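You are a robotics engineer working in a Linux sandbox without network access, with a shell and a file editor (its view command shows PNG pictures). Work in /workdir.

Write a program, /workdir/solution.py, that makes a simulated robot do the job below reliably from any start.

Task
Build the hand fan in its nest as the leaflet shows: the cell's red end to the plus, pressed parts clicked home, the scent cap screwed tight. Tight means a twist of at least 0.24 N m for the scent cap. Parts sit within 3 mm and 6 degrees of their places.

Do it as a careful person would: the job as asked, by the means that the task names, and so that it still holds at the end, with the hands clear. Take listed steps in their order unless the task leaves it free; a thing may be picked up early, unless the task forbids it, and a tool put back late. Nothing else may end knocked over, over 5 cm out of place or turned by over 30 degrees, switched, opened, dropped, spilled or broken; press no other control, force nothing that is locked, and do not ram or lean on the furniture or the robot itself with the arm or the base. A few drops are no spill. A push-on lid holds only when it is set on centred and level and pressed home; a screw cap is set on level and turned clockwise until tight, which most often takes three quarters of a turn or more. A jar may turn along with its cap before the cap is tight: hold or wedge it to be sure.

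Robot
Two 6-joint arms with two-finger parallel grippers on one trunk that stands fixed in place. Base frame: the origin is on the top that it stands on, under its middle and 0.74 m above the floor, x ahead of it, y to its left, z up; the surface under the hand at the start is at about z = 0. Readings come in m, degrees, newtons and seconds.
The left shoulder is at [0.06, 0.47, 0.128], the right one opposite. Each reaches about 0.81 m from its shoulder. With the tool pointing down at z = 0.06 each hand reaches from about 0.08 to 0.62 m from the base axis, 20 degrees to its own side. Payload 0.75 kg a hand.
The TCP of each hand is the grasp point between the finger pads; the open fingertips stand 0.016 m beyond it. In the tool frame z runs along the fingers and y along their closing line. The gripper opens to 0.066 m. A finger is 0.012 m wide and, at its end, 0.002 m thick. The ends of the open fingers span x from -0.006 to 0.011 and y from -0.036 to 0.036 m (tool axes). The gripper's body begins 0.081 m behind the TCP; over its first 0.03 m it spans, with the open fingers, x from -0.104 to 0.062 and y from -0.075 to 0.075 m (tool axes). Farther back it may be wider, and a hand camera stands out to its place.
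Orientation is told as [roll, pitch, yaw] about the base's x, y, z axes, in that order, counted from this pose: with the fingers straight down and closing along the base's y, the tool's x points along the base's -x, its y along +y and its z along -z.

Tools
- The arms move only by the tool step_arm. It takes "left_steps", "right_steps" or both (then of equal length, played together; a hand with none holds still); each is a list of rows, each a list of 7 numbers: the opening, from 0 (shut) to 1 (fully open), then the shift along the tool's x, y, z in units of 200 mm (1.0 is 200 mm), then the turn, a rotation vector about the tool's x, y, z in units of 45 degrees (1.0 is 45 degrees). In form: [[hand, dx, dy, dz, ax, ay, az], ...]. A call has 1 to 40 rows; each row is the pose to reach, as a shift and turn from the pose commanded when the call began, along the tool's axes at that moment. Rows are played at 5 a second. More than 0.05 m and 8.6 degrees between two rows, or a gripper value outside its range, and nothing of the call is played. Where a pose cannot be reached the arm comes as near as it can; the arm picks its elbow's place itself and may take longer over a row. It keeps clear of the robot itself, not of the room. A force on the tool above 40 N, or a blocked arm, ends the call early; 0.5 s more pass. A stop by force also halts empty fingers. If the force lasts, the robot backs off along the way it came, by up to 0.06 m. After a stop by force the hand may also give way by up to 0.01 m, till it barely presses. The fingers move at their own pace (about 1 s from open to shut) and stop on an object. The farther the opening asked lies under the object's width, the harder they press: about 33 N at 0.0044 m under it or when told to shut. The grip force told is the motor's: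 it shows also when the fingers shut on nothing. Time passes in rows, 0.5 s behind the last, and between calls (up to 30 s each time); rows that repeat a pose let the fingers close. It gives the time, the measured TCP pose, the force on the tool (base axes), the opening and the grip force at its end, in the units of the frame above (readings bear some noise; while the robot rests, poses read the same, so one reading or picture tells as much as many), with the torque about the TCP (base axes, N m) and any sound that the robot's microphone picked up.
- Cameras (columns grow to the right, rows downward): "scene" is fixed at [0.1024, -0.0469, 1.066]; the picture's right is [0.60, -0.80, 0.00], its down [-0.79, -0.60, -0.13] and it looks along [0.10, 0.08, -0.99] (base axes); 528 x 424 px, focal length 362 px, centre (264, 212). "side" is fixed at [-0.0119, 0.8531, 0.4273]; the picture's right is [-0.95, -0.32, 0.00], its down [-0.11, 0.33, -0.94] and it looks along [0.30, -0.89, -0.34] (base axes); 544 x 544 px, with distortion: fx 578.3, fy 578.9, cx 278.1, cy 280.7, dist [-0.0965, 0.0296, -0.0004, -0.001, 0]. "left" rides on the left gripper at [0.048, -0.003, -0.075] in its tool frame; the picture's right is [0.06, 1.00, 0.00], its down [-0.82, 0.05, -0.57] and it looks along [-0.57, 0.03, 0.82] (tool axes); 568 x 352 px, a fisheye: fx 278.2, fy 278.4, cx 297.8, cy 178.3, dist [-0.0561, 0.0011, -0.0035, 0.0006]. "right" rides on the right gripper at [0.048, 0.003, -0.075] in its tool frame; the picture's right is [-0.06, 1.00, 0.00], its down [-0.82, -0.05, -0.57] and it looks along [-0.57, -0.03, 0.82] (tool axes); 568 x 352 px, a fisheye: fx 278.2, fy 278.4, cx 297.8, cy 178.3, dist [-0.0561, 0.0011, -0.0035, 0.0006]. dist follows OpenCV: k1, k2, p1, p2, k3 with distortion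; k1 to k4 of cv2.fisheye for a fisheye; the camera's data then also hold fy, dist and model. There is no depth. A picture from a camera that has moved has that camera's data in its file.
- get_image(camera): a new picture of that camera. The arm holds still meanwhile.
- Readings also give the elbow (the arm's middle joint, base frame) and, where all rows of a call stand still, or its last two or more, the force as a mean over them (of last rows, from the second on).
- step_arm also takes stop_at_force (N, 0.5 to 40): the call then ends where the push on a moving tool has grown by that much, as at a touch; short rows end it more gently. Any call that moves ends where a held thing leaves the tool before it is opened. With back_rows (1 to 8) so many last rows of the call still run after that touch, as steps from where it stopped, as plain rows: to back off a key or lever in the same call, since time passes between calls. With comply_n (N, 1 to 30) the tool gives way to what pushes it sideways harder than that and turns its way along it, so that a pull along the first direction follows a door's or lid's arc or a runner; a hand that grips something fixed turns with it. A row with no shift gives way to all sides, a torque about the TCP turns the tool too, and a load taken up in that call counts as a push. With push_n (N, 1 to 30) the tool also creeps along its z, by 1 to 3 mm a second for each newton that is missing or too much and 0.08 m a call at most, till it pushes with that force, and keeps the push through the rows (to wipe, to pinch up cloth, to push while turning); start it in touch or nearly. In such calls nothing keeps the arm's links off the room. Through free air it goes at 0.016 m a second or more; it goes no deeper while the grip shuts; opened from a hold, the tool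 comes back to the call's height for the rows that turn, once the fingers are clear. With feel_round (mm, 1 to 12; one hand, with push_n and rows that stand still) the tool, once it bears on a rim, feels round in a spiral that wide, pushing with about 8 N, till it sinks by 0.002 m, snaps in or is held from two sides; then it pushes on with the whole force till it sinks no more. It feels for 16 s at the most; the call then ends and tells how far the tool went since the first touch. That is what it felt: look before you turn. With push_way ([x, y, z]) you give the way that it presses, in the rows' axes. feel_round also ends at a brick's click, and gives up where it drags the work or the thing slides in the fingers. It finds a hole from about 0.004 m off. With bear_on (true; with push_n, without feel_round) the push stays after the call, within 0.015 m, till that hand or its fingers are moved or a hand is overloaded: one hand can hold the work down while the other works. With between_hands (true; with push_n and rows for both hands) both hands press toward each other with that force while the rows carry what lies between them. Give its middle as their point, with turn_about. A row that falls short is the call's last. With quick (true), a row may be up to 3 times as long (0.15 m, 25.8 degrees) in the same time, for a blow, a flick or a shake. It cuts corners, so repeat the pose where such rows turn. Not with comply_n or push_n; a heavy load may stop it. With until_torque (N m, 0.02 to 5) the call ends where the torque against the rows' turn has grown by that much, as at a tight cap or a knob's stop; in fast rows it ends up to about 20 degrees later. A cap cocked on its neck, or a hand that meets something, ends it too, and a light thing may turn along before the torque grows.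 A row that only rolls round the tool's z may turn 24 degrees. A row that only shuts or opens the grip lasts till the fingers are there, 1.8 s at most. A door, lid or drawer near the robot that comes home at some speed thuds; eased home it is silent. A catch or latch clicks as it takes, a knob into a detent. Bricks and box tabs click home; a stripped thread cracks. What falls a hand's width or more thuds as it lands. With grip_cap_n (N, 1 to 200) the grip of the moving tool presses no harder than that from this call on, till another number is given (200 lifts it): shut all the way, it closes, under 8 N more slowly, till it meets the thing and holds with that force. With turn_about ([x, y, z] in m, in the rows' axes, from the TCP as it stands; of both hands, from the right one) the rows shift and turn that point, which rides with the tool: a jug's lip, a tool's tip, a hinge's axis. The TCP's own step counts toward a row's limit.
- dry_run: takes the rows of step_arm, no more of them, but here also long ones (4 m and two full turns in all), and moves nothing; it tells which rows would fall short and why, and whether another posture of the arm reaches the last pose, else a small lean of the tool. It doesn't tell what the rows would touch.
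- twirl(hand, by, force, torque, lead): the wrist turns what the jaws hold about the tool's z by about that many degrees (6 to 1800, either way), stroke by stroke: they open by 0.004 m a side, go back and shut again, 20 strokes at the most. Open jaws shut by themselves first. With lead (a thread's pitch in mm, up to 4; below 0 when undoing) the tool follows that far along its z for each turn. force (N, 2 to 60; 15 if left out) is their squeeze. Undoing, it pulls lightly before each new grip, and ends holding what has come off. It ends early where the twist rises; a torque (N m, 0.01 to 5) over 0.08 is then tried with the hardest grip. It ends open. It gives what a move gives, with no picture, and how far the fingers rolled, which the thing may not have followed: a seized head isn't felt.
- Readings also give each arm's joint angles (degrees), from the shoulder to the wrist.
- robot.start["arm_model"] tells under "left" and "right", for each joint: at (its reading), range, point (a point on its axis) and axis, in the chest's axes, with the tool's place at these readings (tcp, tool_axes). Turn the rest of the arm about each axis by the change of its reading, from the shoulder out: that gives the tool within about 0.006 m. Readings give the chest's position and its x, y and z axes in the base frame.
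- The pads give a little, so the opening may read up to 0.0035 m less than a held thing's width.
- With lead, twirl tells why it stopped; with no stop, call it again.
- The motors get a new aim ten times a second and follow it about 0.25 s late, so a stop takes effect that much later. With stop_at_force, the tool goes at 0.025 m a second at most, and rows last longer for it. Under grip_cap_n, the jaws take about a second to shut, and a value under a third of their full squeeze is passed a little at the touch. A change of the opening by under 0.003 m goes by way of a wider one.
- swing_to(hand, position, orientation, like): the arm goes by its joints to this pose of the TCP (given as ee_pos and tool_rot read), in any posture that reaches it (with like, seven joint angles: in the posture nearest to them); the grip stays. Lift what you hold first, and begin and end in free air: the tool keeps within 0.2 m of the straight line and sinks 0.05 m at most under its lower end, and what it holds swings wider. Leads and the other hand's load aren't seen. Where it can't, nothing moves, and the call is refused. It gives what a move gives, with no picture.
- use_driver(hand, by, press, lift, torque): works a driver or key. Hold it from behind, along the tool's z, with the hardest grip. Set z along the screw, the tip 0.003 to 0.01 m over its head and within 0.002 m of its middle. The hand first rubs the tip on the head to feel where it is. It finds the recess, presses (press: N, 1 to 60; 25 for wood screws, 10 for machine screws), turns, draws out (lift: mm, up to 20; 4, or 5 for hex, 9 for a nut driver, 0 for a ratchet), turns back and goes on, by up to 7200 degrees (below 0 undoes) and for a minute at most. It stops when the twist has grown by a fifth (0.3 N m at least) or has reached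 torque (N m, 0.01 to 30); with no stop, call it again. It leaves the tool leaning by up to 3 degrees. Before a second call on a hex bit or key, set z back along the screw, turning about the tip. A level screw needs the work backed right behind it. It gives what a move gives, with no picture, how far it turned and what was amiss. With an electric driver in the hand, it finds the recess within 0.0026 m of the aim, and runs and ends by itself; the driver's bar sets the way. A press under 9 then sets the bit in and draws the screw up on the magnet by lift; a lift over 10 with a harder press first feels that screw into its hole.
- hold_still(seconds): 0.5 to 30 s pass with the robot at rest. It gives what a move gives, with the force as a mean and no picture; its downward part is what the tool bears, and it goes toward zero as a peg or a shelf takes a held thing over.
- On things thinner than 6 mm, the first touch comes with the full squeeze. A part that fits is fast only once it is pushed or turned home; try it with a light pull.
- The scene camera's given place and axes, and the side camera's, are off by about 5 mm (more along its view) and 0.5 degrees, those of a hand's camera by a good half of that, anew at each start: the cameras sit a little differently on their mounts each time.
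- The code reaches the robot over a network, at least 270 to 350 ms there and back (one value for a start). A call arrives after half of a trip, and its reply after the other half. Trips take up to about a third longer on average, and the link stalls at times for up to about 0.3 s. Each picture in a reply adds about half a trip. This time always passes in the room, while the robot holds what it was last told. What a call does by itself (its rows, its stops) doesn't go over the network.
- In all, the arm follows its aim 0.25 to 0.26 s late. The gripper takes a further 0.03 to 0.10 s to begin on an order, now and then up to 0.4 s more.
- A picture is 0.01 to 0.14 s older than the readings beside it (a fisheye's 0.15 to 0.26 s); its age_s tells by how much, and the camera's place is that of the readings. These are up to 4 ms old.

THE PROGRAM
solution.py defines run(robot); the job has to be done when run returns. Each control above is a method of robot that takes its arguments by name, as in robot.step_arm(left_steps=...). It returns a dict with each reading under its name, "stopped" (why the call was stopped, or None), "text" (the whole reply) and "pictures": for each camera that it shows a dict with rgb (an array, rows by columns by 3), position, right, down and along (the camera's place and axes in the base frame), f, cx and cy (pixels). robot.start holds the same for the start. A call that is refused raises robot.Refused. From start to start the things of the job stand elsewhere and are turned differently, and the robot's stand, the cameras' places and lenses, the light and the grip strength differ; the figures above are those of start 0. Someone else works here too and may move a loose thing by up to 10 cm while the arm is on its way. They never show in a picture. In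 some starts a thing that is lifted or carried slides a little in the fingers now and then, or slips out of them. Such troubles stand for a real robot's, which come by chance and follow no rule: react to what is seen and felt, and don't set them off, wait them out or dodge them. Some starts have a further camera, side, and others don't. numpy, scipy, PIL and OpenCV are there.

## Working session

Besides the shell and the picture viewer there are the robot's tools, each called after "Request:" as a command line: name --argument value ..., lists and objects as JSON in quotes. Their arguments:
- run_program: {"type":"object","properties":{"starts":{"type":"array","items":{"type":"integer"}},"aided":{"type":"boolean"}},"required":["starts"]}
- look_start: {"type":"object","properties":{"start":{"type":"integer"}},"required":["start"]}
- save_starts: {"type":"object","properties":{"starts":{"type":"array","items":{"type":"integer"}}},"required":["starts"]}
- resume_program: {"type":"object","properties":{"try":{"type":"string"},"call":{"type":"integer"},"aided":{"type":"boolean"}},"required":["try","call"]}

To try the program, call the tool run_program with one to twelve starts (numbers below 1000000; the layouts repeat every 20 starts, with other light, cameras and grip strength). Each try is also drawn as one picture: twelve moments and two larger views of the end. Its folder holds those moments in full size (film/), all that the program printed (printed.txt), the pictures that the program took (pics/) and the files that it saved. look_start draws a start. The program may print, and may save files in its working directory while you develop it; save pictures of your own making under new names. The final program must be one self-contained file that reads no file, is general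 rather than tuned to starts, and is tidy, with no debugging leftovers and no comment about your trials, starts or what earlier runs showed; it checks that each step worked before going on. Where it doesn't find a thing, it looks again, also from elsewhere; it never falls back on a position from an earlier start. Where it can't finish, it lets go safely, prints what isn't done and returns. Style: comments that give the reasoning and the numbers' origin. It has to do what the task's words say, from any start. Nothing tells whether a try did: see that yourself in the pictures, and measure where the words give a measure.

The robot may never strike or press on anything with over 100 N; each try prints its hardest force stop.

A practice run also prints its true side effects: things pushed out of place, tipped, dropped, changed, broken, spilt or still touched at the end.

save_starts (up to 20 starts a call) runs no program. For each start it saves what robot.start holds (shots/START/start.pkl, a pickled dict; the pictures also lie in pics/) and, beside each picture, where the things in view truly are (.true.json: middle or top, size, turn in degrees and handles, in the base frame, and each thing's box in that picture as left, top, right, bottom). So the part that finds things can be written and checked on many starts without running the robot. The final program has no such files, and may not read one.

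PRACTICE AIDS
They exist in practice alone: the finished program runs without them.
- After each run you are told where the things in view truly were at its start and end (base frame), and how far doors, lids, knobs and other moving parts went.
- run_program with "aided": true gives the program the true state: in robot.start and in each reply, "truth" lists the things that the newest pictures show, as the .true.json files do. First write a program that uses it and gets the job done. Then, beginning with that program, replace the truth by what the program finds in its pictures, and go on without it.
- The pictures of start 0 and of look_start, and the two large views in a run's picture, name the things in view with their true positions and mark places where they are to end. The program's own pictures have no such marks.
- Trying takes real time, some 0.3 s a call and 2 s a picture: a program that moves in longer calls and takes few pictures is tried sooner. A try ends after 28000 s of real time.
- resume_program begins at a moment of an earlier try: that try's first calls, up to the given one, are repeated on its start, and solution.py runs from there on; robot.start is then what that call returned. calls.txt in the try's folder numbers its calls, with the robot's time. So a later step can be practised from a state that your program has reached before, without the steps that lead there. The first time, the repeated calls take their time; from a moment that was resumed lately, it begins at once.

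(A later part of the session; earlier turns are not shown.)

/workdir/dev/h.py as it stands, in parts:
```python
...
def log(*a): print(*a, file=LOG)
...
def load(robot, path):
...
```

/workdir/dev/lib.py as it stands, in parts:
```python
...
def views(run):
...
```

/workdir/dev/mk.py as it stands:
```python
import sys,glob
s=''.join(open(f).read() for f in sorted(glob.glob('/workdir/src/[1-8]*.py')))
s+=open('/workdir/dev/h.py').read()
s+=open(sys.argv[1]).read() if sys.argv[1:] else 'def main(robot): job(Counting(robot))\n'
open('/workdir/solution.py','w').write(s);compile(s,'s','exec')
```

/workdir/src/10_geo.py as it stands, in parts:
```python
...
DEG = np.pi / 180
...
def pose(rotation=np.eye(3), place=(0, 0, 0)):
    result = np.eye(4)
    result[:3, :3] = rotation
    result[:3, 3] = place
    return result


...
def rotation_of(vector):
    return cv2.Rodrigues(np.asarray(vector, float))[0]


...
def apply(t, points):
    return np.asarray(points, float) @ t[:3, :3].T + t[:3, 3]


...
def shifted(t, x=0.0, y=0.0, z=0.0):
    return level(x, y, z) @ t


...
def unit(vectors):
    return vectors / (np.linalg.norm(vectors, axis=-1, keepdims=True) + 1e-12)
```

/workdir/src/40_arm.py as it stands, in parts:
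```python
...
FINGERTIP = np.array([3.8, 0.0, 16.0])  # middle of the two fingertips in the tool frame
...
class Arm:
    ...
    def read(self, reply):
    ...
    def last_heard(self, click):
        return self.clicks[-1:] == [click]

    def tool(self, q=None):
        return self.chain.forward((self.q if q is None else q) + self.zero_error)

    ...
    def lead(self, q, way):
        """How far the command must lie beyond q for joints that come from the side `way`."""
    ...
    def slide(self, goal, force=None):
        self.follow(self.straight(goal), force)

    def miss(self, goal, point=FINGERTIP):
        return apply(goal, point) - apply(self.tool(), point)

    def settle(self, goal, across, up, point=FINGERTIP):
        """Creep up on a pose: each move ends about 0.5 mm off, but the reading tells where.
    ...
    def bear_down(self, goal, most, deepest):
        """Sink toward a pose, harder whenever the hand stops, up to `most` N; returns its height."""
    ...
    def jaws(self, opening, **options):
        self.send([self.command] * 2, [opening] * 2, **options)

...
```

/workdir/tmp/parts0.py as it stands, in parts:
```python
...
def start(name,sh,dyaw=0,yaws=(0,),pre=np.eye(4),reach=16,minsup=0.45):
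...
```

```bash
cd /workdir && cat runs/045_start62/notes.txt | cut -c1-220
```

```text
[395.68  43.11  58.86] [0.44 0.22 5.09] [] [('fr', [347, 40, 27], 0), ('mo', [399, 41, 30], 0), ('fi', [400, 41, 42], 0)]
up 2 [-0.32  0.33  0.6 ] [ 6.93 -6.48  3.43] [] [('fr', [347, 40, 27], 0), ('mo', [400, 40, 30], 0), ('fi', [400, 41, 42], 0)]
  down [-0.47 -0.14  0.05] [ 3.4 -2.6 24.4] [] [('fr', [347, 40, 27], 0), ('mo', [400, 40, 30], 0), ('fi', [400, 40, 42], 0)]
up 3.5 [-0.79  0.88  2.62] [-6.6  6.8 -3.1] [] [('fr', [347, 40, 29], 0), ('mo', [399, 40, 32], 0), ('fi', [399, 41, 44], 0)]
  down [-0.29 -0.26  0.14] [ 3.1 -1.8 24.8] [] [('fr', [347, 40, 27], 0), ('mo', [400, 40, 30], 0), ('fi', [400, 40, 42], 0)]
up 5 [-0.99  0.48  2.62] [ 3.77 -2.68  0.76] [] [('fr', [347, 40, 29], 1), ('mo', [399, 40, 32], 1), ('fi', [399, 40, 44], 1)]
  down [-0.47 -0.54  0.2 ] [-5.5  7.  19.8] [] [('fr', [347, 40, 27], 0), ('mo', [400, 39, 30], 0), ('fi', [400, 40, 42], 0)]
up 8 [-1.08 -0.27  5.28] [-3.44  4.2  -2.57] [] [('fr', [347, 39, 32], 1), ('mo', [399, 39, 35], 1), ('fi', [399, 40, 47], 1)]
  down [-0.71 -0.68  0.11] [ 3.3 -1.7 23.5] [] [('fr', [347, 39, 27], 0), ('mo', [399, 39, 30], 0), ('fi', [400, 40, 42], 0)]
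cpu 0.742682101
```

```bash
cd /workdir && sed -n 1,200p dev/lib.py | grep -n "^def " ; python3 - <<'EOF'
import pickle,numpy as np
from PIL import Image
V=pickle.load(open('runs/043_start62/views.pkl','rb'))
ims=[V[i]['rgb'] for i in (62,63,64,65,67)]
for i in (61,63,64,65,67):
    print(i,[(t['name'][:5],t['centre'],t['tilt']) for t in V[i]['truth'] if t['name'] in('motor','five-blade impeller','front shell')])
ims.append(np.zeros_like(ims[0]))
Image.fromarray(np.vstack([np.hstack(ims[:3]),np.hstack(ims[3:])])).save('tmp/a.png')
EOF
```

```text
7:def mm(T): T=T.copy();T[:3,3]*=1000;return T
8:def overlay(v,items,box=None,s=3,gam=0.75):
20:def sheet(ims,C,out='/workdir/tmp/a.png'):
25:def ba(build,params,obs,sig=1.0,reaches=(4,3,3,2,2,2),fixed=()):
51:def old_views(run):
63:def sweep(vp,sh,x0,x1,y0,y1,z,s=8,grid=10,gam=.8):
77:def views(run):
87:def label(im,t): cv2.putText(im,t,(3,14),0,.5,(0,255,255),1);return im
89:def log(*a): print(*a)
90:def note(*a): pass
91:def survey_data(run):
101:def true_place(t):
104:def state(run, tag):
61 [('front', [0.347, 0.04, 0.027], 0), ('motor', [0.399, 0.04, 0.03], 0), ('five-', [0.399, 0.04, 0.042], 0)]
63 [('front', [0.347, 0.04, 0.027], 0), ('motor', [0.4, 0.04, 0.044], 1), ('five-', [0.4, 0.04, 0.056], 1)]
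64 [('front', [0.347, 0.04, 0.027], 0), ('motor', [0.402, 0.163, 0.047], 0), ('five-', [0.402, 0.164, 0.06], 0)]
65 [('front', [0.347, 0.04, 0.027], 0), ('motor', [0.402, 0.038, 0.049], 1), ('five-', [0.402, 0.039, 0.062], 1)]
67 [('front', [0.347, 0.04, 0.027], 0), ('motor', [0.402, 0.162, 0.052], 3), ('five-', [0.402, 0.163, 0.064], 3)]
```

View /workdir/tmp/a.png

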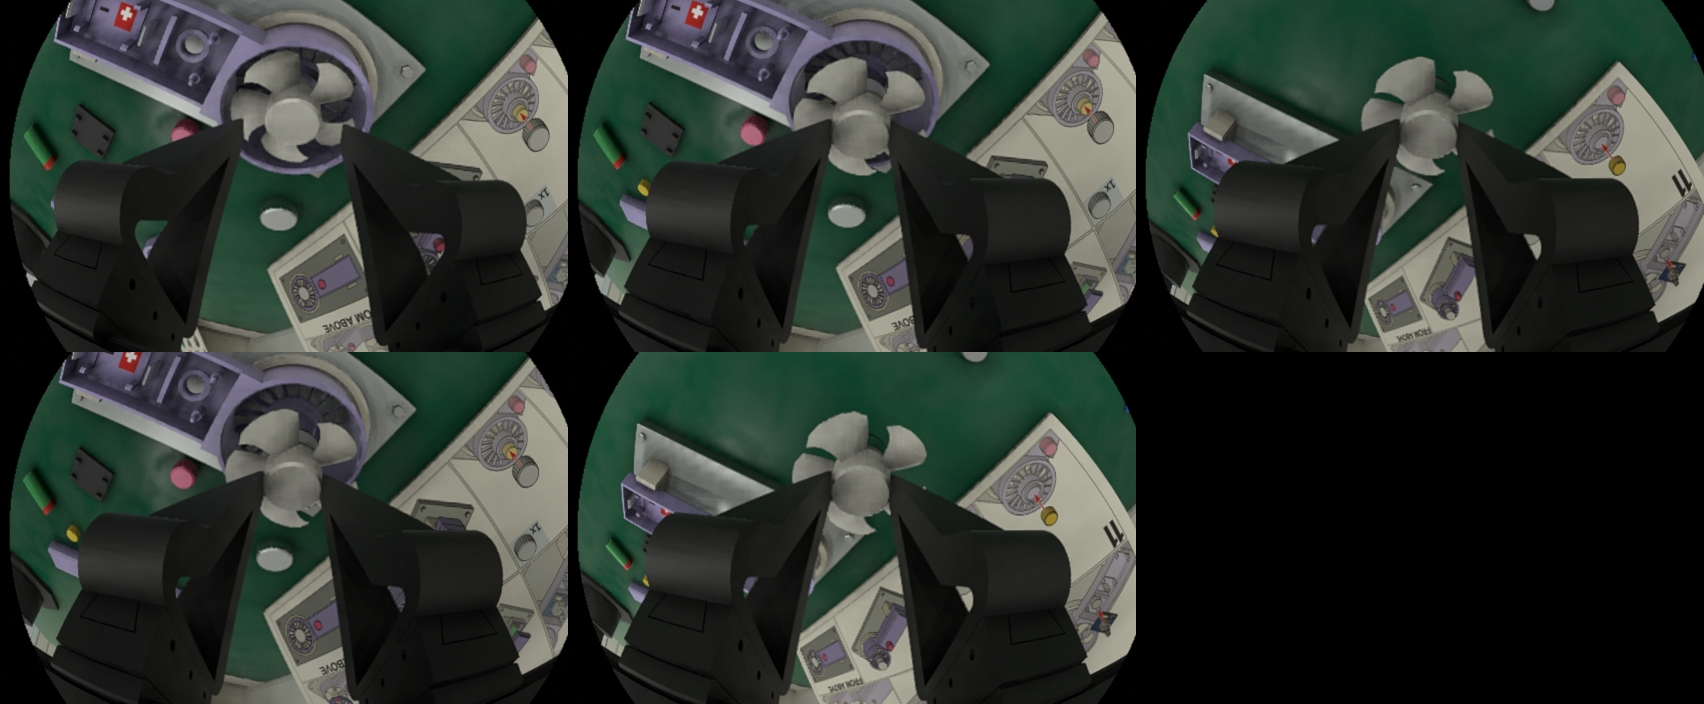

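```bash
cd /workdir && sed -n '236,243p' runs/043_start62/calls.txt; echo; head -3 runs/045_start62/calls.txt;  grep -E "^(23[6-9]|24[0-2]) " runs/045_start62/calls.txt; cat > dev/exp_t.py <<'EOF'
def main(robot):
    log(robot.start['text'])
EOF
python3 dev/mk.py dev/exp_t.py
```

```text
236 344.2 s step_arm
237 345.2 s step_arm
238 346.3 s step_arm
239 347.6 s step_arm
240 349.0 s step_arm
241 350.3 s step_arm
242 350.6 s get_image
243 351.2 s get_image

1 1.8 s swing_to
2 3.6 s step_arm
3 4.7 s step_arm
236 344.2 s step_arm
237 345.2 s step_arm
238 346.3 s step_arm
239 347.6 s step_arm
240 343.1 s step_arm
241 343.5 s get_image
242 345.2 s step_arm
```

Request:
resume_program --try "043_start62" --call 240

```text
start 62: the program ran to its end; ended at 343 s after 0 calls; force stops 0; side effects: hf rotor is still touched; picture: runs/046_start62/film.png
truly, at the start (base frame, m): front shell middle [0.226, 0.117, 0.017], turned 86.0 degrees; power key middle [0.419, 0.239, 0.006], turned 18.0 degrees; speed board middle [0.551, 0.345, 0.014], turned 132.0 degrees; scent pad middle [0.255, -0.17, 0.005], turned 171.0 degrees; motor middle [0.349, 0.354, 0.014], turned 16.0 degrees; five-blade impeller middle [0.277, 0.242, 0.008], turned -115.0 degrees; short cell middle [0.206, -0.127, 0.009], turned -132.0 degrees; handle cover middle [0.266, -0.226, 0.01], turned -78.0 degrees; speed wheel middle [0.358, -0.031, 0.006], turned 10.0 degrees; back grille middle [0.389, -0.215, 0.015], turned 23.0 degrees; scent cap middle [0.453, -0.067, 0.007], turned 175.0 degrees; short cell rest middle [0.277, -0.077, 0.004], turned -13.0 degrees; hand fan leaflet middle [0.589, 0.043, 0.133], turned -89.0 degrees; three-blade propeller middle [0.384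, -0.369, 0.01], turned -70.0 degrees; speed knob middle [0.28, -0.4, 0.007], turned -90.0 degrees
truly, at the end (base frame, m): front shell middle [0.347, 0.04, 0.027], turned -90.0 degrees; power key middle [0.419, 0.239, 0.006], turned 18.0 degrees; speed board middle [0.551, 0.345, 0.014], turned 132.0 degrees; scent pad middle [0.255, -0.17, 0.005], turned 171.0 degrees; motor middle [0.399, 0.041, 0.03], turned -86.0 degrees; five-blade impeller middle [0.4, 0.041, 0.042], turned 162.0 degrees; short cell middle [0.206, -0.127, 0.009], turned -132.0 degrees; handle cover middle [0.266, -0.226, 0.01], turned -78.0 degrees; speed wheel middle [0.358, -0.031, 0.006], turned 10.0 degrees; back grille middle [0.389, -0.215, 0.015], turned 23.0 degrees; scent cap middle [0.453, -0.067, 0.007], turned 175.0 degrees; short cell rest middle [0.277, -0.077, 0.004], turned -13.0 degrees; hand fan leaflet middle [0.589, 0.043, 0.133], turned -89.0 degrees; battery lid middle [0.275, -0.485, 0.009], turned -88.0 degrees; speed knob middle [0.28, -0.4, 0.007], turned -90.0 degrees; long cell middle [0.255, -0.595, 0.013], turned -90.0 degrees
```

```bash
cd /workdir && grep -v right runs/046_start62/notes.txt | cut -c1-150
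```

```text
time: 343.1
left_ee_pos: [0.3986, 0.0397, 0.063]
left_tool_rot: [0.2, -13.4, -129.0]
left_force: [1.0, -0.3, 4.6]
left_mean force: [0.44, 0.22, 5.09]
left_torque: [0.06, -0.02, -0.09]
left_width: 0.0302
left_grasp_force: 0.0
left_joint angles: [47.0, 41.6, 0.0, 59.1, 13.6, 77.6, -84.7]
left_elbow: [0.2279, 0.2901, 0.3114]
left joints allow a turn about the tool's z of: [90.0, -260.0]
chest position: [-0.0001, 0.0001, 0.1278]
chest axes: [[1.0, 0.0, 0.0], [0.0, 1.0, 0.0], [0.0, 0.0, 1.0]]
cpu 0.00024498000000006126
```

```bash
cd /workdir && cat > dev/exp_t.py <<'EOF'
def main(robot):
    site,_=load(robot,'/workdir/runs/043_start62/state_done1.pkl')
    arm=site.arms[0]; arm.read(robot.start); arm.command=arm.q+arm.lead(arm.q,0); arm.bearing=np.zeros(6); arm.opening=30
    def th():
        arm.robot.get_image(camera='scene'); return [(t['name'][:2],(1000*np.array(t['centre'])).round().astype(int).tolist(),t['tilt']) for t in arm.robot.last if t['name'] in('motor','five-blade impeller','front shell')]
    g=shifted(arm.tool(),0.4,-0.8,-0.2); arm.settle(g,0.5,0.5); arm.jaws(0,grip_cap_n=25)
    for way in ((1,0),(0,1)):
      for d in (1,2,3,4,5,6,8,10):
        arm.slide(shifted(g,*np.multiply(way,d)),2); log('side',d,-arm.miss(g),arm.force,arm.torque,arm.clicks[-2:],th())
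        if arm.last_heard('pop'): break
      else: continue
      arm.slide(g,0); arm.slide(g,0); log('back',-arm.miss(g),arm.force,arm.clicks[-2:],th())
      for f in (2,4,6,10,14,18):
        arm.slide(shifted(g,z=-1),f); log(' press',f,-arm.miss(g),arm.force,arm.clicks[-2:],th())
        if arm.last_heard('snap'): break
      arm.slide(g,0)
      if not arm.last_heard('snap'):
        for up in (2,4,6):
          arm.slide(shifted(g,z=up),0); arm.settle(shifted(g,z=up),0.6,0.6); log('up',up,-arm.miss(g),arm.force,arm.clicks[-2:],th())
          arm.bear_down(g,8,-3); log('  down',-arm.miss(g),arm.force,arm.clicks[-2:],th())
          if arm.last_heard('snap'): break
      if not arm.last_heard('snap'): break
EOF
python3 dev/mk.py dev/exp_t.py
```

```text
(no output)
```

Request:
resume_program --try "043_start62" --call 240 --aided true

```text
start 62: the program ran to its end; ended at 406 s after 65 calls; force stops 0; side effects: hf rotor is still touched; picture: runs/047_start62/film.png
truly, at the start (base frame, m): front shell middle [0.226, 0.117, 0.017], turned 86.0 degrees; power key middle [0.419, 0.239, 0.006], turned 18.0 degrees; speed board middle [0.551, 0.345, 0.014], turned 132.0 degrees; scent pad middle [0.255, -0.17, 0.005], turned 171.0 degrees; motor middle [0.349, 0.354, 0.014], turned 16.0 degrees; five-blade impeller middle [0.277, 0.242, 0.008], turned -115.0 degrees; short cell middle [0.206, -0.127, 0.009], turned -132.0 degrees; handle cover middle [0.266, -0.226, 0.01], turned -78.0 degrees; speed wheel middle [0.358, -0.031, 0.006], turned 10.0 degrees; back grille middle [0.389, -0.215, 0.015], turned 23.0 degrees; scent cap middle [0.453, -0.067, 0.007], turned 175.0 degrees; short cell rest middle [0.277, -0.077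, 0.004], turned -13.0 degrees; hand fan leaflet middle [0.589, 0.043, 0.133], turned -89.0 degrees; three-blade propeller middle [0.384, -0.369, 0.01], turned -70.0 degrees; speed knob middle [0.28, -0.4, 0.007], turned -90.0 degrees
truly, at the end (base frame, m): front shell middle [0.347, 0.04, 0.027], turned -90.0 degrees; power key middle [0.419, 0.239, 0.006], turned 18.0 degrees; speed board middle [0.551, 0.345, 0.014], turned 132.0 degrees; scent pad middle [0.255, -0.17, 0.005], turned 171.0 degrees; motor middle [0.399, 0.04, 0.029], turned -86.0 degrees; five-blade impeller middle [0.4, 0.04, 0.042], turned 161.0 degrees; short cell middle [0.206, -0.127, 0.009], turned -132.0 degrees; handle cover middle [0.266, -0.226, 0.01], turned -78.0 degrees; speed wheel middle [0.358, -0.031, 0.006], turned 10.0 degrees; back grille middle [0.389, -0.215, 0.015], turned 23.0 degrees; scent cap middle [0.453, -0.067, 0.007], turned 175.0 degrees; short cell rest middle [0.277, -0.077, 0.004], turned -13.0 degrees; hand fan leaflet middle [0.589, 0.043, 0.133], turned -89.0 degrees; battery lid middle [0.275, -0.485, 0.009], turned -88.0 degrees; speed knob middle [0.28, -0.4, 0.007], turned -90.0 degrees; long cell middle [0.255, -0.595, 0.013], turned -90.0 degrees
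```

```bash
cd /workdir && cat runs/047_start62/notes.txt | cut -c1-220
```

```text
   [207] step_arm None ['heard: pop']
side 1 [ 0.89 -0.76 -0.61] [ 4.6 -2.6 14.4] [ 0.23  0.03 -0.12] ['pop'] [('fr', [348, 40, 27], 0), ('mo', [401, 39, 29], 1), ('fi', [401, 40, 42], 1)]
back [-0.68  0.47 -0.16] [ 2.2 -1.2  1. ] ['pop'] [('fr', [347, 40, 27], 0), ('mo', [399, 40, 30], 1), ('fi', [399, 41, 42], 1)]
 press 2 [-0.57  0.31 -0.43] [-7.2  7.6  8.9] ['pop'] [('fr', [347, 40, 27], 0), ('mo', [399, 40, 29], 1), ('fi', [399, 41, 42], 1)]
 press 4 [-0.54  0.24 -0.34] [ 5.9 -6.3  8.5] ['pop'] [('fr', [347, 40, 27], 0), ('mo', [399, 40, 29], 0), ('fi', [399, 41, 42], 1)]
 press 6 [-0.56 -0.01 -0.62] [-5.6  7.7 15.4] ['pop'] [('fr', [347, 40, 27], 0), ('mo', [399, 40, 29], 1), ('fi', [400, 40, 42], 1)]
 press 10 [-0.44 -0.23 -0.92] [ 5.6 -4.4 15.5] ['pop'] [('fr', [347, 40, 27], 0), ('mo', [399, 40, 29], 1), ('fi', [400, 40, 42], 1)]
 press 14 [-0.54 -0.23 -1.13] [-5.7  5.9 22.9] ['pop'] [('fr', [347, 40, 27], 0), ('mo', [399, 40, 29], 1), ('fi', [400, 40, 42], 1)]
 press 18 [-0.42 -0.41 -1.3 ] [-3.2  4.2 28.8] ['pop'] [('fr', [347, 40, 27], 0), ('mo', [399, 40, 29], 1), ('fi', [400, 40, 42], 1)]
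up 2 [-0.34  0.43  2.57] [-4.9  7.1 -1.7] ['pop'] [('fr', [347, 40, 27], 0), ('mo', [399, 41, 32], 1), ('fi', [399, 41, 45], 1)]
  down [-0.29 -0.39 -1.07] [-3.7  6.5 19.5] ['pop'] [('fr', [347, 40, 27], 0), ('mo', [399, 40, 29], 1), ('fi', [400, 40, 42], 1)]
up 4 [-0.48  0.32  4.08] [-4.7  6.8 -2.1] ['pop'] [('fr', [347, 40, 27], 0), ('mo', [399, 40, 34], 1), ('fi', [399, 41, 47], 1)]
  down [-0.37 -0.3  -0.96] [ 0.6  0.4 20.8] ['pop'] [('fr', [347, 40, 27], 0), ('mo', [399, 40, 29], 1), ('fi', [400, 40, 42], 1)]
up 6 [-0.37  0.45  2.31] [ 2.51 -1.88 -0.86] ['pop'] [('fr', [347, 40, 27], 0), ('mo', [399, 40, 32], 1), ('fi', [399, 41, 45], 1)]
  down [-0.33 -0.6  -0.8 ] [-1.4  3.2 23.3] ['pop'] [('fr', [347, 40, 27], 0), ('mo', [399, 40, 29], 1), ('fi', [400, 40, 42], 1)]
cpu 0.65914042
```

```bash
cd /workdir && cat > dev/exp_t.py <<'EOF'
def main(robot):
    site,_=load(robot,'/workdir/runs/043_start62/state_done1.pkl')
    arm=site.arms[0]; arm.read(robot.start); arm.command=arm.q+arm.lead(arm.q,0); arm.bearing=np.zeros(6); arm.opening=30
    def th():
        arm.robot.get_image(camera='scene'); return [(t['name'][:2],(1000*np.array(t['centre'])).round().astype(int).tolist(),t['tilt']) for t in arm.robot.last if t['name'] in('motor','five-blade impeller','front shell')]
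    g=shifted(arm.tool(),0.4,-0.8,-0.2); arm.settle(g,0.5,0.5); arm.jaws(0,grip_cap_n=25)
    def rolled(a):
        ax=g[:3,0]*(1,1,0); p=apply(g,FINGERTIP)-(0,0,10); R=rotation_of(unit(ax)*a*DEG)
        return pose(R,p-R@p)@g
    for a in (0,0.5,-0.5,1,-1,1.5,-1.5,2,-2,3,-3,4,-4,6,-6,8,-8):
        arm.slide(rolled(a),6); log('roll',a,-arm.miss(g),arm.force,arm.torque,arm.width,arm.clicks,th())
        if len(arm.clicks)>=2: break
    arm.slide(g,2); log('back',arm.clicks,th())
    for f in (4,8,12):
        arm.slide(shifted(g,z=-1),f); log(' press',f,-arm.miss(g),arm.force,arm.clicks,th())
    arm.slide(shifted(g,z=4),0); log('up',arm.clicks,th())
    arm.slide(shifted(g,z=12),0); log('up',arm.clicks,th())
EOF
python3 dev/mk.py dev/exp_t.py
```

```text
(no output)
```

Request:
resume_program --try "043_start62" --call 240 --aided true

```text
start 62: the program ran to its end; ended at 385 s after 48 calls; force stops 0; side effects: hf rotor is still touched; picture: runs/048_start62/film.png
truly, at the start (base frame, m): front shell middle [0.226, 0.117, 0.017], turned 86.0 degrees; power key middle [0.419, 0.239, 0.006], turned 18.0 degrees; speed board middle [0.551, 0.345, 0.014], turned 132.0 degrees; scent pad middle [0.255, -0.17, 0.005], turned 171.0 degrees; motor middle [0.349, 0.354, 0.014], turned 16.0 degrees; five-blade impeller middle [0.277, 0.242, 0.008], turned -115.0 degrees; short cell middle [0.206, -0.127, 0.009], turned -132.0 degrees; handle cover middle [0.266, -0.226, 0.01], turned -78.0 degrees; speed wheel middle [0.358, -0.031, 0.006], turned 10.0 degrees; back grille middle [0.389, -0.215, 0.015], turned 23.0 degrees; scent cap middle [0.453, -0.067, 0.007], turned 175.0 degrees; short cell rest middle [0.277, -0.077, 0.004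], turned -13.0 degrees; hand fan leaflet middle [0.589, 0.043, 0.133], turned -89.0 degrees; three-blade propeller middle [0.384, -0.369, 0.01], turned -70.0 degrees; speed knob middle [0.28, -0.4, 0.007], turned -90.0 degrees
truly, at the end (base frame, m): front shell middle [0.347, 0.04, 0.027], turned -90.0 degrees; power key middle [0.419, 0.239, 0.006], turned 18.0 degrees; speed board middle [0.551, 0.345, 0.014], turned 132.0 degrees; scent pad middle [0.255, -0.17, 0.005], turned 171.0 degrees; motor middle [0.4, 0.038, 0.041], turned -86.0 degrees; five-blade impeller middle [0.4, 0.039, 0.054], turned 161.0 degrees; short cell middle [0.206, -0.127, 0.009], turned -132.0 degrees; handle cover middle [0.266, -0.226, 0.01], turned -78.0 degrees; speed wheel middle [0.358, -0.031, 0.006], turned 10.0 degrees; back grille middle [0.389, -0.215, 0.015], turned 23.0 degrees; scent cap middle [0.453, -0.067, 0.007], turned 175.0 degrees; hand fan leaflet middle [0.589, 0.043, 0.133], turned -89.0 degrees; short cell rest middle [0.277, -0.077, 0.004], turned -13.0 degrees; battery lid middle [0.275, -0.485, 0.009], turned -88.0 degrees; speed knob middle [0.28, -0.4, 0.007], turned -90.0 degrees; long cell middle [0.255, -0.595, 0.013], turned -90.0 degrees
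```

```bash
cd /workdir && cat runs/048_start62/notes.txt | cut -c1-220
```

```text
   [207] step_arm None ['heard: pop']
roll 0 [ 0.6  -0.18 -0.32] [ 1.9 -0.9  8.4] [-0.11 -0.2  -0.09] 22.700000000000003 ['pop'] [('fr', [348, 40, 27], 0), ('mo', [400, 40, 29], 1), ('fi', [400, 40, 42], 1)]
roll 0.5 [ 0.46 -0.39 -0.7 ] [-4.   6.  12.8] [-0.02 -0.21  0.04] 22.700000000000003 ['pop'] [('fr', [348, 40, 27], 0), ('mo', [400, 40, 29], 1), ('fi', [400, 40, 42], 1)]
roll -0.5 [ 0.04 -0.13 -0.55] [ 8.5 -8.2 10.1] [ 0.06 -0.02  0.08] 22.700000000000003 ['pop'] [('fr', [348, 40, 27], 0), ('mo', [400, 40, 29], 0), ('fi', [400, 40, 42], 0)]
roll 1 [ 0.42 -0.67 -0.57] [-4.8  5.5 12.7] [-0.07 -0.25 -0.12] 22.700000000000003 ['pop'] [('fr', [348, 40, 27], 0), ('mo', [400, 40, 29], 2), ('fi', [400, 40, 42], 2)]
roll -1 [-0.15  0.04 -0.66] [ 5.5 -6.5  9.6] [-0.02  0.04  0.06] 22.700000000000003 ['pop'] [('fr', [348, 40, 27], 0), ('mo', [400, 40, 29], 0), ('fi', [400, 41, 42], 0)]
roll 1.5 [ 0.76 -0.97 -0.54] [-5.8  6.  15.1] [-0.05 -0.14 -0.11] 22.700000000000003 ['pop'] [('fr', [348, 40, 27], 0), ('mo', [400, 39, 29], 2), ('fi', [401, 40, 42], 2)]
roll -1.5 [ 0.01 -0.24 -0.56] [ 6.4 -5.9 10.8] [0.05 0.03 0.07] 22.700000000000003 ['pop'] [('fr', [348, 40, 27], 0), ('mo', [400, 40, 29], 1), ('fi', [400, 40, 42], 1)]
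roll 2 [ 0.75 -1.09 -0.5 ] [-4.8  5.1 13.6] [ 0.01 -0.19 -0.14] 22.700000000000003 ['pop'] [('fr', [347, 40, 27], 0), ('mo', [400, 39, 30], 3), ('fi', [401, 39, 42], 3)]
roll -2 [-0.35  0.06 -0.57] [ 6.6 -7.3 10.1] [0.09 0.05 0.05] 22.700000000000003 ['pop'] [('fr', [347, 40, 27], 0), ('mo', [399, 40, 29], 1), ('fi', [399, 41, 42], 1)]
roll 3 [ 0.94 -1.1  -0.24] [-3.7  6.5 14.2] [ 0.06 -0.18 -0.14] 22.700000000000003 ['pop'] [('fr', [347, 40, 27], 0), ('mo', [400, 39, 30], 4), ('fi', [401, 39, 42], 4)]
roll -3 [-0.57  0.53 -0.71] [ 5.4 -6.1 10. ] [0.04 0.1  0.1 ] 22.2 ['pop'] [('fr', [347, 40, 27], 0), ('mo', [399, 40, 30], 2), ('fi', [399, 41, 42], 2)]
roll 4 [ 1.48 -1.38 -0.08] [-5.1  5.1 13.3] [ 0.   -0.27 -0.13] 22.599999999999998 ['pop'] [('fr', [347, 40, 27], 0), ('mo', [400, 39, 30], 4), ('fi', [401, 39, 42], 4)]
roll -4 [-1.09  0.72 -0.24] [ 4.7 -4.9  9.9] [0.14 0.14 0.07] 22.4 ['pop'] [('fr', [347, 40, 27], 0), ('mo', [399, 40, 30], 3), ('fi', [399, 41, 42], 3)]
roll 6 [ 2.07 -2.07  0.2 ] [-3.8  5.  15.2] [ 0.06 -0.18 -0.12] 22.599999999999998 ['pop'] [('fr', [347, 40, 27], 0), ('mo', [401, 39, 30], 6), ('fi', [402, 39, 43], 7)]
roll -6 [-1.6   1.4   0.25] [ 4.  -4.  10.8] [0.12 0.17 0.07] 22.599999999999998 ['pop'] [('fr', [347, 40, 27], 0), ('mo', [399, 41, 30], 5), ('fi', [398, 42, 43], 5)]
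roll 8 [ 2.48 -2.44  0.68] [-3.8  5.5 15.9] [-0.02 -0.23 -0.09] 22.599999999999998 ['pop'] [('fr', [347, 40, 27], 0), ('mo', [401, 39, 30], 8), ('fi', [402, 38, 43], 8)]
roll -8 [-2.26  1.76  0.24] [ 5.3 -3.8 11.2] [0.08 0.1  0.09] 22.599999999999998 ['pop'] [('fr', [347, 40, 27], 0), ('mo', [399, 41, 30], 7), ('fi', [398, 42, 43], 7)]
back ['pop'] [('fr', [347, 40, 27], 0), ('mo', [400, 40, 29], 1), ('fi', [400, 40, 42], 1)]
 press 4 [ 0.13 -0.61 -0.66] [ 6.  -5.2 15.9] ['pop'] [('fr', [347, 40, 27], 0), ('mo', [400, 40, 29], 0), ('fi', [400, 40, 42], 1)]
 press 8 [ 0.   -0.66 -0.76] [-5.   6.7 17.9] ['pop'] [('fr', [347, 40, 27], 0), ('mo', [400, 40, 29], 1), ('fi', [400, 40, 42], 1)]
 press 12 [ 0.07 -0.51 -0.64] [ 7.2 -6.9 16.8] ['pop'] [('fr', [347, 40, 27], 0), ('mo', [400, 40, 29], 0), ('fi', [400, 40, 42], 0)]
up ['pop'] [('fr', [347, 40, 27], 0), ('mo', [399, 40, 35], 1), ('fi', [399, 40, 47], 1)]
up ['pop'] [('fr', [347, 40, 27], 0), ('mo', [400, 38, 41], 1), ('fi', [400, 39, 54], 1)]
cpu 0.597115826
```

```bash
cd /workdir; ls; wc -l src/*; cat dev/mk.py; ls runs | tail -20
```

```text
dev
pics
runs
shots
solution.py
src
start0
tmp
   97 src/10_geo.py
  140 src/20_shape.py
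  116 src/25_parts.py
   67 src/27_catalogue.py
  162 src/30_vision.py
  290 src/40_arm.py
   96 src/50_hand.py
  203 src/60_site.py
  217 src/65_survey.py
  390 src/70_handling.py
  167 src/75_cap.py
   73 src/80_job.py
 2018 total
import sys,glob
s=''.join(open(f).read() for f in sorted(glob.glob('/workdir/src/[1-8]*.py')))
s+=open('/workdir/dev/h.py').read()
s+=open(sys.argv[1]).read() if sys.argv[1:] else 'def main(robot): job(Counting(robot))\n'
open('/workdir/solution.py','w').write(s);compile(s,'s','exec')
034_start71
035_start50
036_start41
037_start52
038_start41
039_start41
040_start41
041_start41
042_start52
043_start62
043_start63
043_start76
043_start77
043_start78
043_start79
044_start62
045_start62
046_start62
047_start62
048_start62
```

```bash
cd /workdir; cat src/70_handling.py
```

```text
# --------------------------------------------------------------------------------------
# Choosing a hand and a grasp.
# --------------------------------------------------------------------------------------

LEANS = np.radians([0, 10, -10, 20, -20, 30, -30, 40])  # leaning the fingers lengthens the reach


def alike(one, other):
    gap = to_twist(inverse(one) @ other)
    return np.linalg.norm(gap[:3]) < 14 and np.linalg.norm(gap[3:]) < 15 * DEG


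def grasp_costs(arm, part, place, lean, obstacles):
    """For each way to hold a part at `place`: the arm's strain and the hand's want of room."""
    fingers, costs = finger_points(part.width + 8), []
    for yaw in part.grip_yaws:
        tool = place @ part.grasp(yaw, lean)
        cost = strain(arm, tool)
        if cost < np.inf:
            room = min(clearance(apply(tool, fingers), obstacles), body_room(tool, obstacles) - 12)
            cost += np.inf if room < -1.5 else (max(0, 8 - room) / 5) ** 2
            cost += 3 * sum(alike(tool, other) for other in part.botched)
        costs.append(cost)
    return np.array(costs)


def best_move(site, part, source, target, arms):
    """The cheapest (cost, arm, grasp, target) to take a part from a pose (None: any) to another."""
    obstacles, best = site.obstacles(without=part), (np.inf, None, None, None)
    for lean, arm in itertools.product(LEANS, arms):
        base = (lean / (15 * DEG)) ** 2
        if base >= best[0]:
            break
        picks = 0 * part.grip_yaws if source is None else grasp_costs(arm, part, source, lean, obstacles)
        if base + picks.min() >= best[0]:
            continue
        drops = grasp_costs(arm, part, target, lean, obstacles)
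        i, j = (picks.argmin(), drops.argmin()) if part.round else [(picks + drops).argmin()] * 2
        if base + picks[i] + drops[j] < best[0]:
            turned = target @ level(yaw=part.grip_yaws[j] - part.grip_yaws[i])
            best = base + picks[i] + drops[j], arm, part.grasp(part.grip_yaws[i], lean), turned
    return best


def free_spots(site, part, near):
    """Bare places for a part in the middle of the bench, the nearest to all of `near` first."""
    obstacles = site.obstacles(without=part)
    spots = [level(x, y) for x in range(140, 400, 30) for y in range(-300, 301, 30)]
    # Close to its own pole the robot bends its moves to keep clear, so those places come late.
    spots.sort(key=lambda spot: max(np.linalg.norm(spot[:2, 3] - point[:2]) for point in near)
               + 3 * max(0, 170 - np.linalg.norm(spot[:2, 3])))
    for spot, yaw in itertools.product(spots, [0] if part.round else np.radians([0, 90, 180, 270])):
        if clearance(apply(spot @ level(yaw=yaw), part.points), obstacles) > 25:
            yield spot @ level(yaw=yaw)


def plan(site, part):
    """The arm, grasp and target of the next move, and whether that move seats the part."""
    seat = site.work_place() @ shifted(part.seat, z=part.entry / 2)
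    direct = best_move(site, part, part.place, seat, site.arms)
    ideal = best_move(site, part, None, seat, site.arms)
    log("  plan", direct[0], ideal[0])
    if ideal[1] is None:
        raise Interrupted("neither hand can reach its seat")
    if direct[0] < ideal[0] + 1.5:
        return (*direct[1:], True)
    # A part that is awkward to reach is first laid down where the better hand can take it.
    best = direct[0] - 1, *direct[1:], True
    shoulders = [arm.chain.shoulder for arm in (ideal[1], site.arms[int(part.place[1, 3] < 0)])]
    for spot in itertools.islice(free_spots(site, part, shoulders), 16):
        first = best_move(site, part, part.place, spot, site.arms)
        cost = first[0] / 4 + best_move(site, part, spot, seat, [ideal[1]])[0]
        if cost < best[0]:
            best = cost, *first[1:], False
        if best[0] < ideal[0] + 0.7:
            break
    if best[0] == np.inf:
        raise Interrupted("neither hand can reach it")
    return best[1:]


# --------------------------------------------------------------------------------------
# Taking up and laying down.
# --------------------------------------------------------------------------------------

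GRIP = 25  # N; firm enough to push a part home with, and gentle on the plastic


def measure(site, arm, part, reach):
    """Where a part lies, seen from where the hand is now; None if it is not about its place."""
    view, screens = look(arm), [(site.work(), site.work_place())]
    yaws = part.yaws(8) if reach > 20 else (0.0,)
    fit = find(view, part.shape, part.place, spread(6, 1.5, 0.7, 6), reach, yaws, screens=screens)
    note(part.name, arm, view, part.shape, fit, part.place)
    if fit.support < 0.55:
        return None
    place = view.camera @ fit.place
    if part.mark is not None and reach > 20:  # the outline alone may have it the wrong way round
        place = place @ turned_right(part, [(view, fit.place)])
        place = find(view, part.shape, place, spread(2, 1, 0.5, 2), screens=screens).place
        place = view.camera @ place
    return place


def grips(arm, part):
    """Whether the shut fingers stand at the part's width; the pads give by up to 3.5 mm."""
    return -4 < arm.width - part.width < 2


def close_on(arm, part, goal, opening, force):
    """Grip a part. The hand may jump as the fingers start; then they open and try again."""
    for _ in range(3):
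        arm.jaws(0.0, grip_cap_n=force)
        log("  miss", arm.miss(goal), "width", arm.width, arm.squeeze)
        if not grips(arm, part):
            raise Interrupted("the fingers did not close on it")
        if np.abs(arm.miss(goal)).max() < 2.3:
            return
        arm.jaws(opening)
        arm.settle(goal, 0.9, 0.7)
    raise Interrupted("the hand does not keep still")


def pick(site, arm, part, grasp):
    """Close in on a part, looking twice on the way, and take it up."""
    obstacles = site.obstacles(without=part)

    def room(spare):  # on either side of a finger: toward the part, and toward its neighbours
        fingers = apply(part.place @ grasp, finger_points(part.width + spare))
        return min(spare / 2, clearance(fingers, obstacles) + 1)
    opening = arm.opening = part.width + max((16, 12, 9, 6), key=room)
    part.botched.append(part.place @ grasp)  # until it has worked
    travel(site, arm, shifted(part.place @ grasp, z=max(part.top - part.grip[2] + 18, 38)))
    for reach, height, slack in ((24, part.top - part.grip[2] + 5, 1.4), (5, 0, 0.9)):
        before, part.place = part.place, measure(site, arm, part, reach)
        if part.place is None:
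            raise Interrupted("it is no longer where it was")
        if part.round:  # keep the hand's turn, whichever way the part's own x axis points now
            grasp = level(yaw=yaw_of(before) - yaw_of(part.place)) @ grasp
        if not alike(part.place @ grasp, part.botched[-1]):  # the room for the hand is not known
            part.botched.pop()
            raise Interrupted("it has been moved")
        goal = shifted(part.place @ grasp, z=height)
        arm.slide(goal)
        if not arm.settle(goal, slack, 0.75 * slack):
            raise Interrupted("the hand does not get to it")
    close_on(arm, part, goal, opening, GRIP)
    held = inverse(arm.tool()) @ part.place
    part.botched.pop()
    part.origin, part.place = part.place, None
    arm.load = part, shifted(held, y=-apply(held, part.grip)[1])  # the fingers have centred it
    arm.slide(shifted(arm.tool(), z=15))
    check_load(arm, look(arm), spread(0.6, 0.4, 1, 2))


def held_as_seen(arm, view, covariance):
    """The held part's pose in the tool frame, and how far that is from what was assumed."""
    part, held = arm.load
    if not grips(arm, part):
        raise Interrupted("it has slipped out of the fingers")
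    prior = inverse(arm.mount) @ held
    fits = [(view.refine(part.shape, prior @ level(z=z), prior @ level(z=z * (z < -3)), covariance,
                         reaches=(3, 3, 2, 2)), z) for z in (0, -2.5, 2.5, -5, 5, -7.5)]
    # A slide has to fit clearly better than none.
    fit, _ = max(fits, key=lambda pair: pair[0].support - 0.015 * abs(pair[1]))
    note(part.name + " held", arm, view, part.shape, fit, arm.tool() @ held)
    if fit.support < 0.33:  # the fingers' shade takes up to half of the edges
        raise Interrupted("it has turned in the fingers")
    seen = arm.mount @ fit.place
    return seen, np.linalg.norm(apply(seen, part.grip) - apply(held, part.grip))


def check_load(arm, view, covariance):
    """Measure the held part. One that has slid far is held too near its top to be pressed home."""
    held, slide = held_as_seen(arm, view, covariance)
    arm.load = arm.load[0], held
    if slide > 3:
        raise Interrupted("it has slid in the fingers")


def let_go(arm, part):
    """Take the pressure off, open just enough, and rise clear of the part."""
    arm.load = None
    arm.slide(shifted(arm.tool(), z=-0.2), 0)
    arm.jaws(part.width + 7)
    arm.slide(shifted(arm.tool(), z=part.top - part.grip[2] + 10), 0)


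def put_down(site, arm, spot, doubt=3):
    """Set the load down, feeling for the bench: it may hang up to `doubt` mm lower than thought."""
    part, held = arm.load
    goal = spot @ inverse(held)
    travel(site, arm, shifted(goal, z=doubt + 8))
    arm.slide(shifted(goal, z=doubt + 1), 0)
    height = arm.bear_down(goal, 4, -8)
    log("  down", height)
    if height > doubt + 1.5:
        raise Interrupted("something is in the way on the bench")
    part.place = spot
    let_go(arm, part)


def put_back(site, arm):
    """Lay the load where it came from, or else on any free spot that the hand can get to."""
    part, held = arm.load
    spots = free_spots(site, part, [arm.chain.shoulder, arm.tool()[:3, 3]])
    for spot in itertools.chain([part.origin], spots):
        if part.round:
            spot = spot @ level(yaw=yaw_of(inverse(spot) @ arm.tool() @ held))
        for turn in (0, 45, -45, 90, -90, 135, -135, 180) if part.round else (0,):
            goal = spot @ level(yaw=turn * DEG) @ inverse(held)
            if spot[2, 3] < 8 and can_go(site, arm, goal):
                return put_down(site, arm, goal @ held, doubt=20)
    raise Interrupted("there is no room to lay it down")


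def can_go(site, arm, goal):
    if strain(arm, goal) == np.inf or body_room(goal, site.obstacles()) < 10:
        return False
    try:
        return bool(route(arm, shifted(goal, z=28), site.obstacles()))
    except Interrupted:
        return False


# --------------------------------------------------------------------------------------
# Seating a part.
# --------------------------------------------------------------------------------------

# Where to try a part, in mm from the measured seat; the tightest fit takes about 0.8 mm of error.
PECKS = ((0, 0), (0, 0), (1, 0), (-1, 0), (0, 1), (0, -1))


def lifted_clear(site, arm, goal):
    """The pose, raised until the hand and its load are 8 mm clear of everything."""
    points, obstacles = hand_points(arm), site.obstacles()
    for _ in range(10):
        if clearance(apply(goal, points), obstacles) < 8:
            goal = shifted(goal, z=5)
    return goal


def see_work(site, arm, view, screens=()):
    """The work's pose as this arm has it in its present posture."""
    fit = find(view, site.work(), site.work_place(), spread(2, 1.5, 0.5, 0.5), 5, screens=screens)
    note("work", arm, view, site.work(), fit, site.work_place())
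    if fit.support < 0.35:
        raise Interrupted("the work is not as it should be")
    if site.parts[0].fitted:
        note_plus(site, view, fit.place)
    return view.camera @ fit.place


def aim(site, arm, target):
    """Measure the held part over the bare mat, then its seat; returns the tool's goal.

    None if the part has moved in the fingers between the two.
    """
    part, held = arm.load
    hover = shifted(target @ inverse(held), z=part.entry / 2 + 10)
    obstacles, out = site.obstacles(), 65 + min(part.radius, 35)

    def bother(shift):
        under = apply(shifted(target, *shift), part.points) * (1, 1, 0)
        return (strain(arm, shifted(hover, *shift)) + np.linalg.norm(shift) / 60
                - min(clearance(under, obstacles), 25) / 12)
    shifts = [(-back, side * (out + more)) for back in (0, 40, 80) for more in (0, 30)
              for side in (1, -1)]
    travel(site, arm, lifted_clear(site, arm, shifted(hover, *min(shifts, key=bother))))
    check_load(arm, look(arm), spread(0.7, 1.5, 1, 1))
    _, held = arm.load
    hover = shifted(target @ inverse(held), z=part.entry / 2 + 10)
    if part.radius > 30:  # it would hide its own seat
        aside = 60 * hover[:3, 1] * np.sign(hover[:3, 1] @ (arm.chain.shoulder - hover[:3, 3]))
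        hover = lifted_clear(site, arm, shifted(hover, *aside))
    travel(site, arm, hover)
    view = look(arm)
    if held_as_seen(arm, view, spread(0.7, 1.5, 1, 1))[1] > 1.8:
        return None
    target = see_work(site, arm, view, [(part.shape, arm.tool() @ held)]) @ part.seat
    if part.round:
        target = target @ level(yaw=yaw_of(inverse(target) @ arm.tool() @ held))
    goal = target @ inverse(held)
    if part.radius > 30:
        travel(site, arm, shifted(goal, z=part.entry + 8))
    return goal


def height_over(arm, goal):
    return -arm.miss(goal, arm.load[1][:3, 3])[2]


def engage(arm, goal):
    """Lower the part onto its seat again and again, a little off each time, till it sinks in.

    Returns the force that it took; None if it does not go in.
    """
    part, held = arm.load
    for offset in PECKS:
        aimed_at = shifted(goal, *offset)
        arm.slide(shifted(aimed_at, z=part.entry + 2.5), 0)
        arm.settle(shifted(aimed_at, z=part.entry + 2.5), 0.45, 0.8, held[:3, 3])
        log("  peck", offset, -arm.miss(goal, held[:3, 3]))
        force, height = 0, height_over(arm, goal)
        while force <= 6:
            arm.slide(shifted(aimed_at, z=height - 2), force)
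            before, height = height, height_over(arm, goal)
            log("    F", force, -arm.miss(goal, held[:3, 3]), arm.force, arm.clicks)
            if height < part.entry - 2.5 or arm.last_heard("snap"):
                return force
            force += 2 * (before - height < 0.6)
    return None


def press(arm, goal, force):
    """Push on, harder whenever the part stops sinking; tells whether it has gone home."""
    part, _ = arm.load
    force, height = max(force, 2), height_over(arm, goal)
    most, engaged = 22 if part.clicks else max(force, 4), shifted(arm.tool(), z=-height)
    while force <= most and height > -4:
        clicked = arm.last_heard("snap")
        arm.slide(shifted(engaged, z=height - 1.2), force)
        before, height = height, height_over(arm, goal)
        log("    press", force, -arm.miss(goal, arm.load[1][:3, 3]), arm.force, arm.clicks)
        if height > part.entry - 0.5 and not arm.last_heard("snap"):  # it has jumped out again
            return False
        if clicked and before - height < 0.6:
            break
        force += 2 * (before - height < 0.6)
    return arm.last_heard("snap") or not part.clicks


def inspect(site, arm, part, goal, held):
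    """Look at a part that has been let go: its pose (None if not seen), and whether it is seated."""
    for aside, up in ((0, 30), (20, 40), (-20, 40)):
        arm.slide(lifted_clear(site, arm, shifted(goal @ level(y=aside), z=up)))
        view = look(arm)
        work = see_work(site, arm, view, [(part.shape, goal @ held)])
        seat, yaws = work @ part.seat, part.yaws(8) if part.round else (0,)
        fit = find(view, part.shape, seat, spread(1, 3, 2, 2), 3, yaws, (-3, 0, 3, 6),
                   [(site.work(), work)])
        note("seated", arm, view, part.shape, fit, seat)
        off = inverse(seat) @ view.camera @ fit.place
        # One view tells the height to about 2 mm; a part that sits on a rim is 5 mm high or askew.
        if fit.support > 0.5 and max(np.hypot(*off[:2, 3]), off[2, 3]) < 3 and tilt_of(off) < 5 * DEG:
            return None, True
    return site.work_place() @ part.seat @ off if fit.support > 0.5 else None, False


def note_plus(site, view, shell):
    """Compare the floor under the cell's two ends: the plus label is red."""
    cell = next(part for part in site.parts if part.name == "short cell")
    patch = np.array([(9 + x, y, -2.2) for x in (-4, 4) for y in (-4, 4)])  # round the white cross
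    ends = apply(shell @ cell.seat, [patch, patch * (-1, 1, 1)])
    if cell.place is not None and view.shows(ends).all():  # in hand, its own red would mislead
        here, there = view.tints(ends)[..., 0].mean(1)
        log("  plus", here, there)
        if abs(here - LILAC[0]) < 0.3 and there > 1.3:  # the label reads 1.5 to 1.8
            cell.seat = cell.seat @ level(yaw=np.pi)


def seat_part(site, arm, target):
    """Put the held part into its seat, let go, and see that it is home."""
    part, _ = arm.load
    site.clicks.clear()
    try:
        for _ in range(3):
            goal = aim(site, arm, target)
            if goal is not None:
                held, force = arm.load[1], engage(arm, goal)
                if force is not None and press(arm, goal, force):
                    break
                arm.slide(shifted(goal, z=part.entry + 10), 0)
        else:
            raise Interrupted("it does not go into its seat")
    finally:
        if part.clicks and arm.last_heard("snap"):  # it is fast now, and must not be lifted again
            part.fitted, arm.load = True, None
    if part is site.parts[-1]:
        part.fitted, arm.load = True, None  # nor must the cap, once it has been turned
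        run_down(site, arm, goal, held)
    let_go(arm, part)
    if part.clicks and arm.last_heard("pop"):
        part.place, part.fitted = shifted(goal @ held, z=1), False
    elif not part.fitted:
        part.place, part.fitted = inspect(site, arm, part, goal, held)
    if not part.fitted:
        raise Interrupted("it is not home")
```

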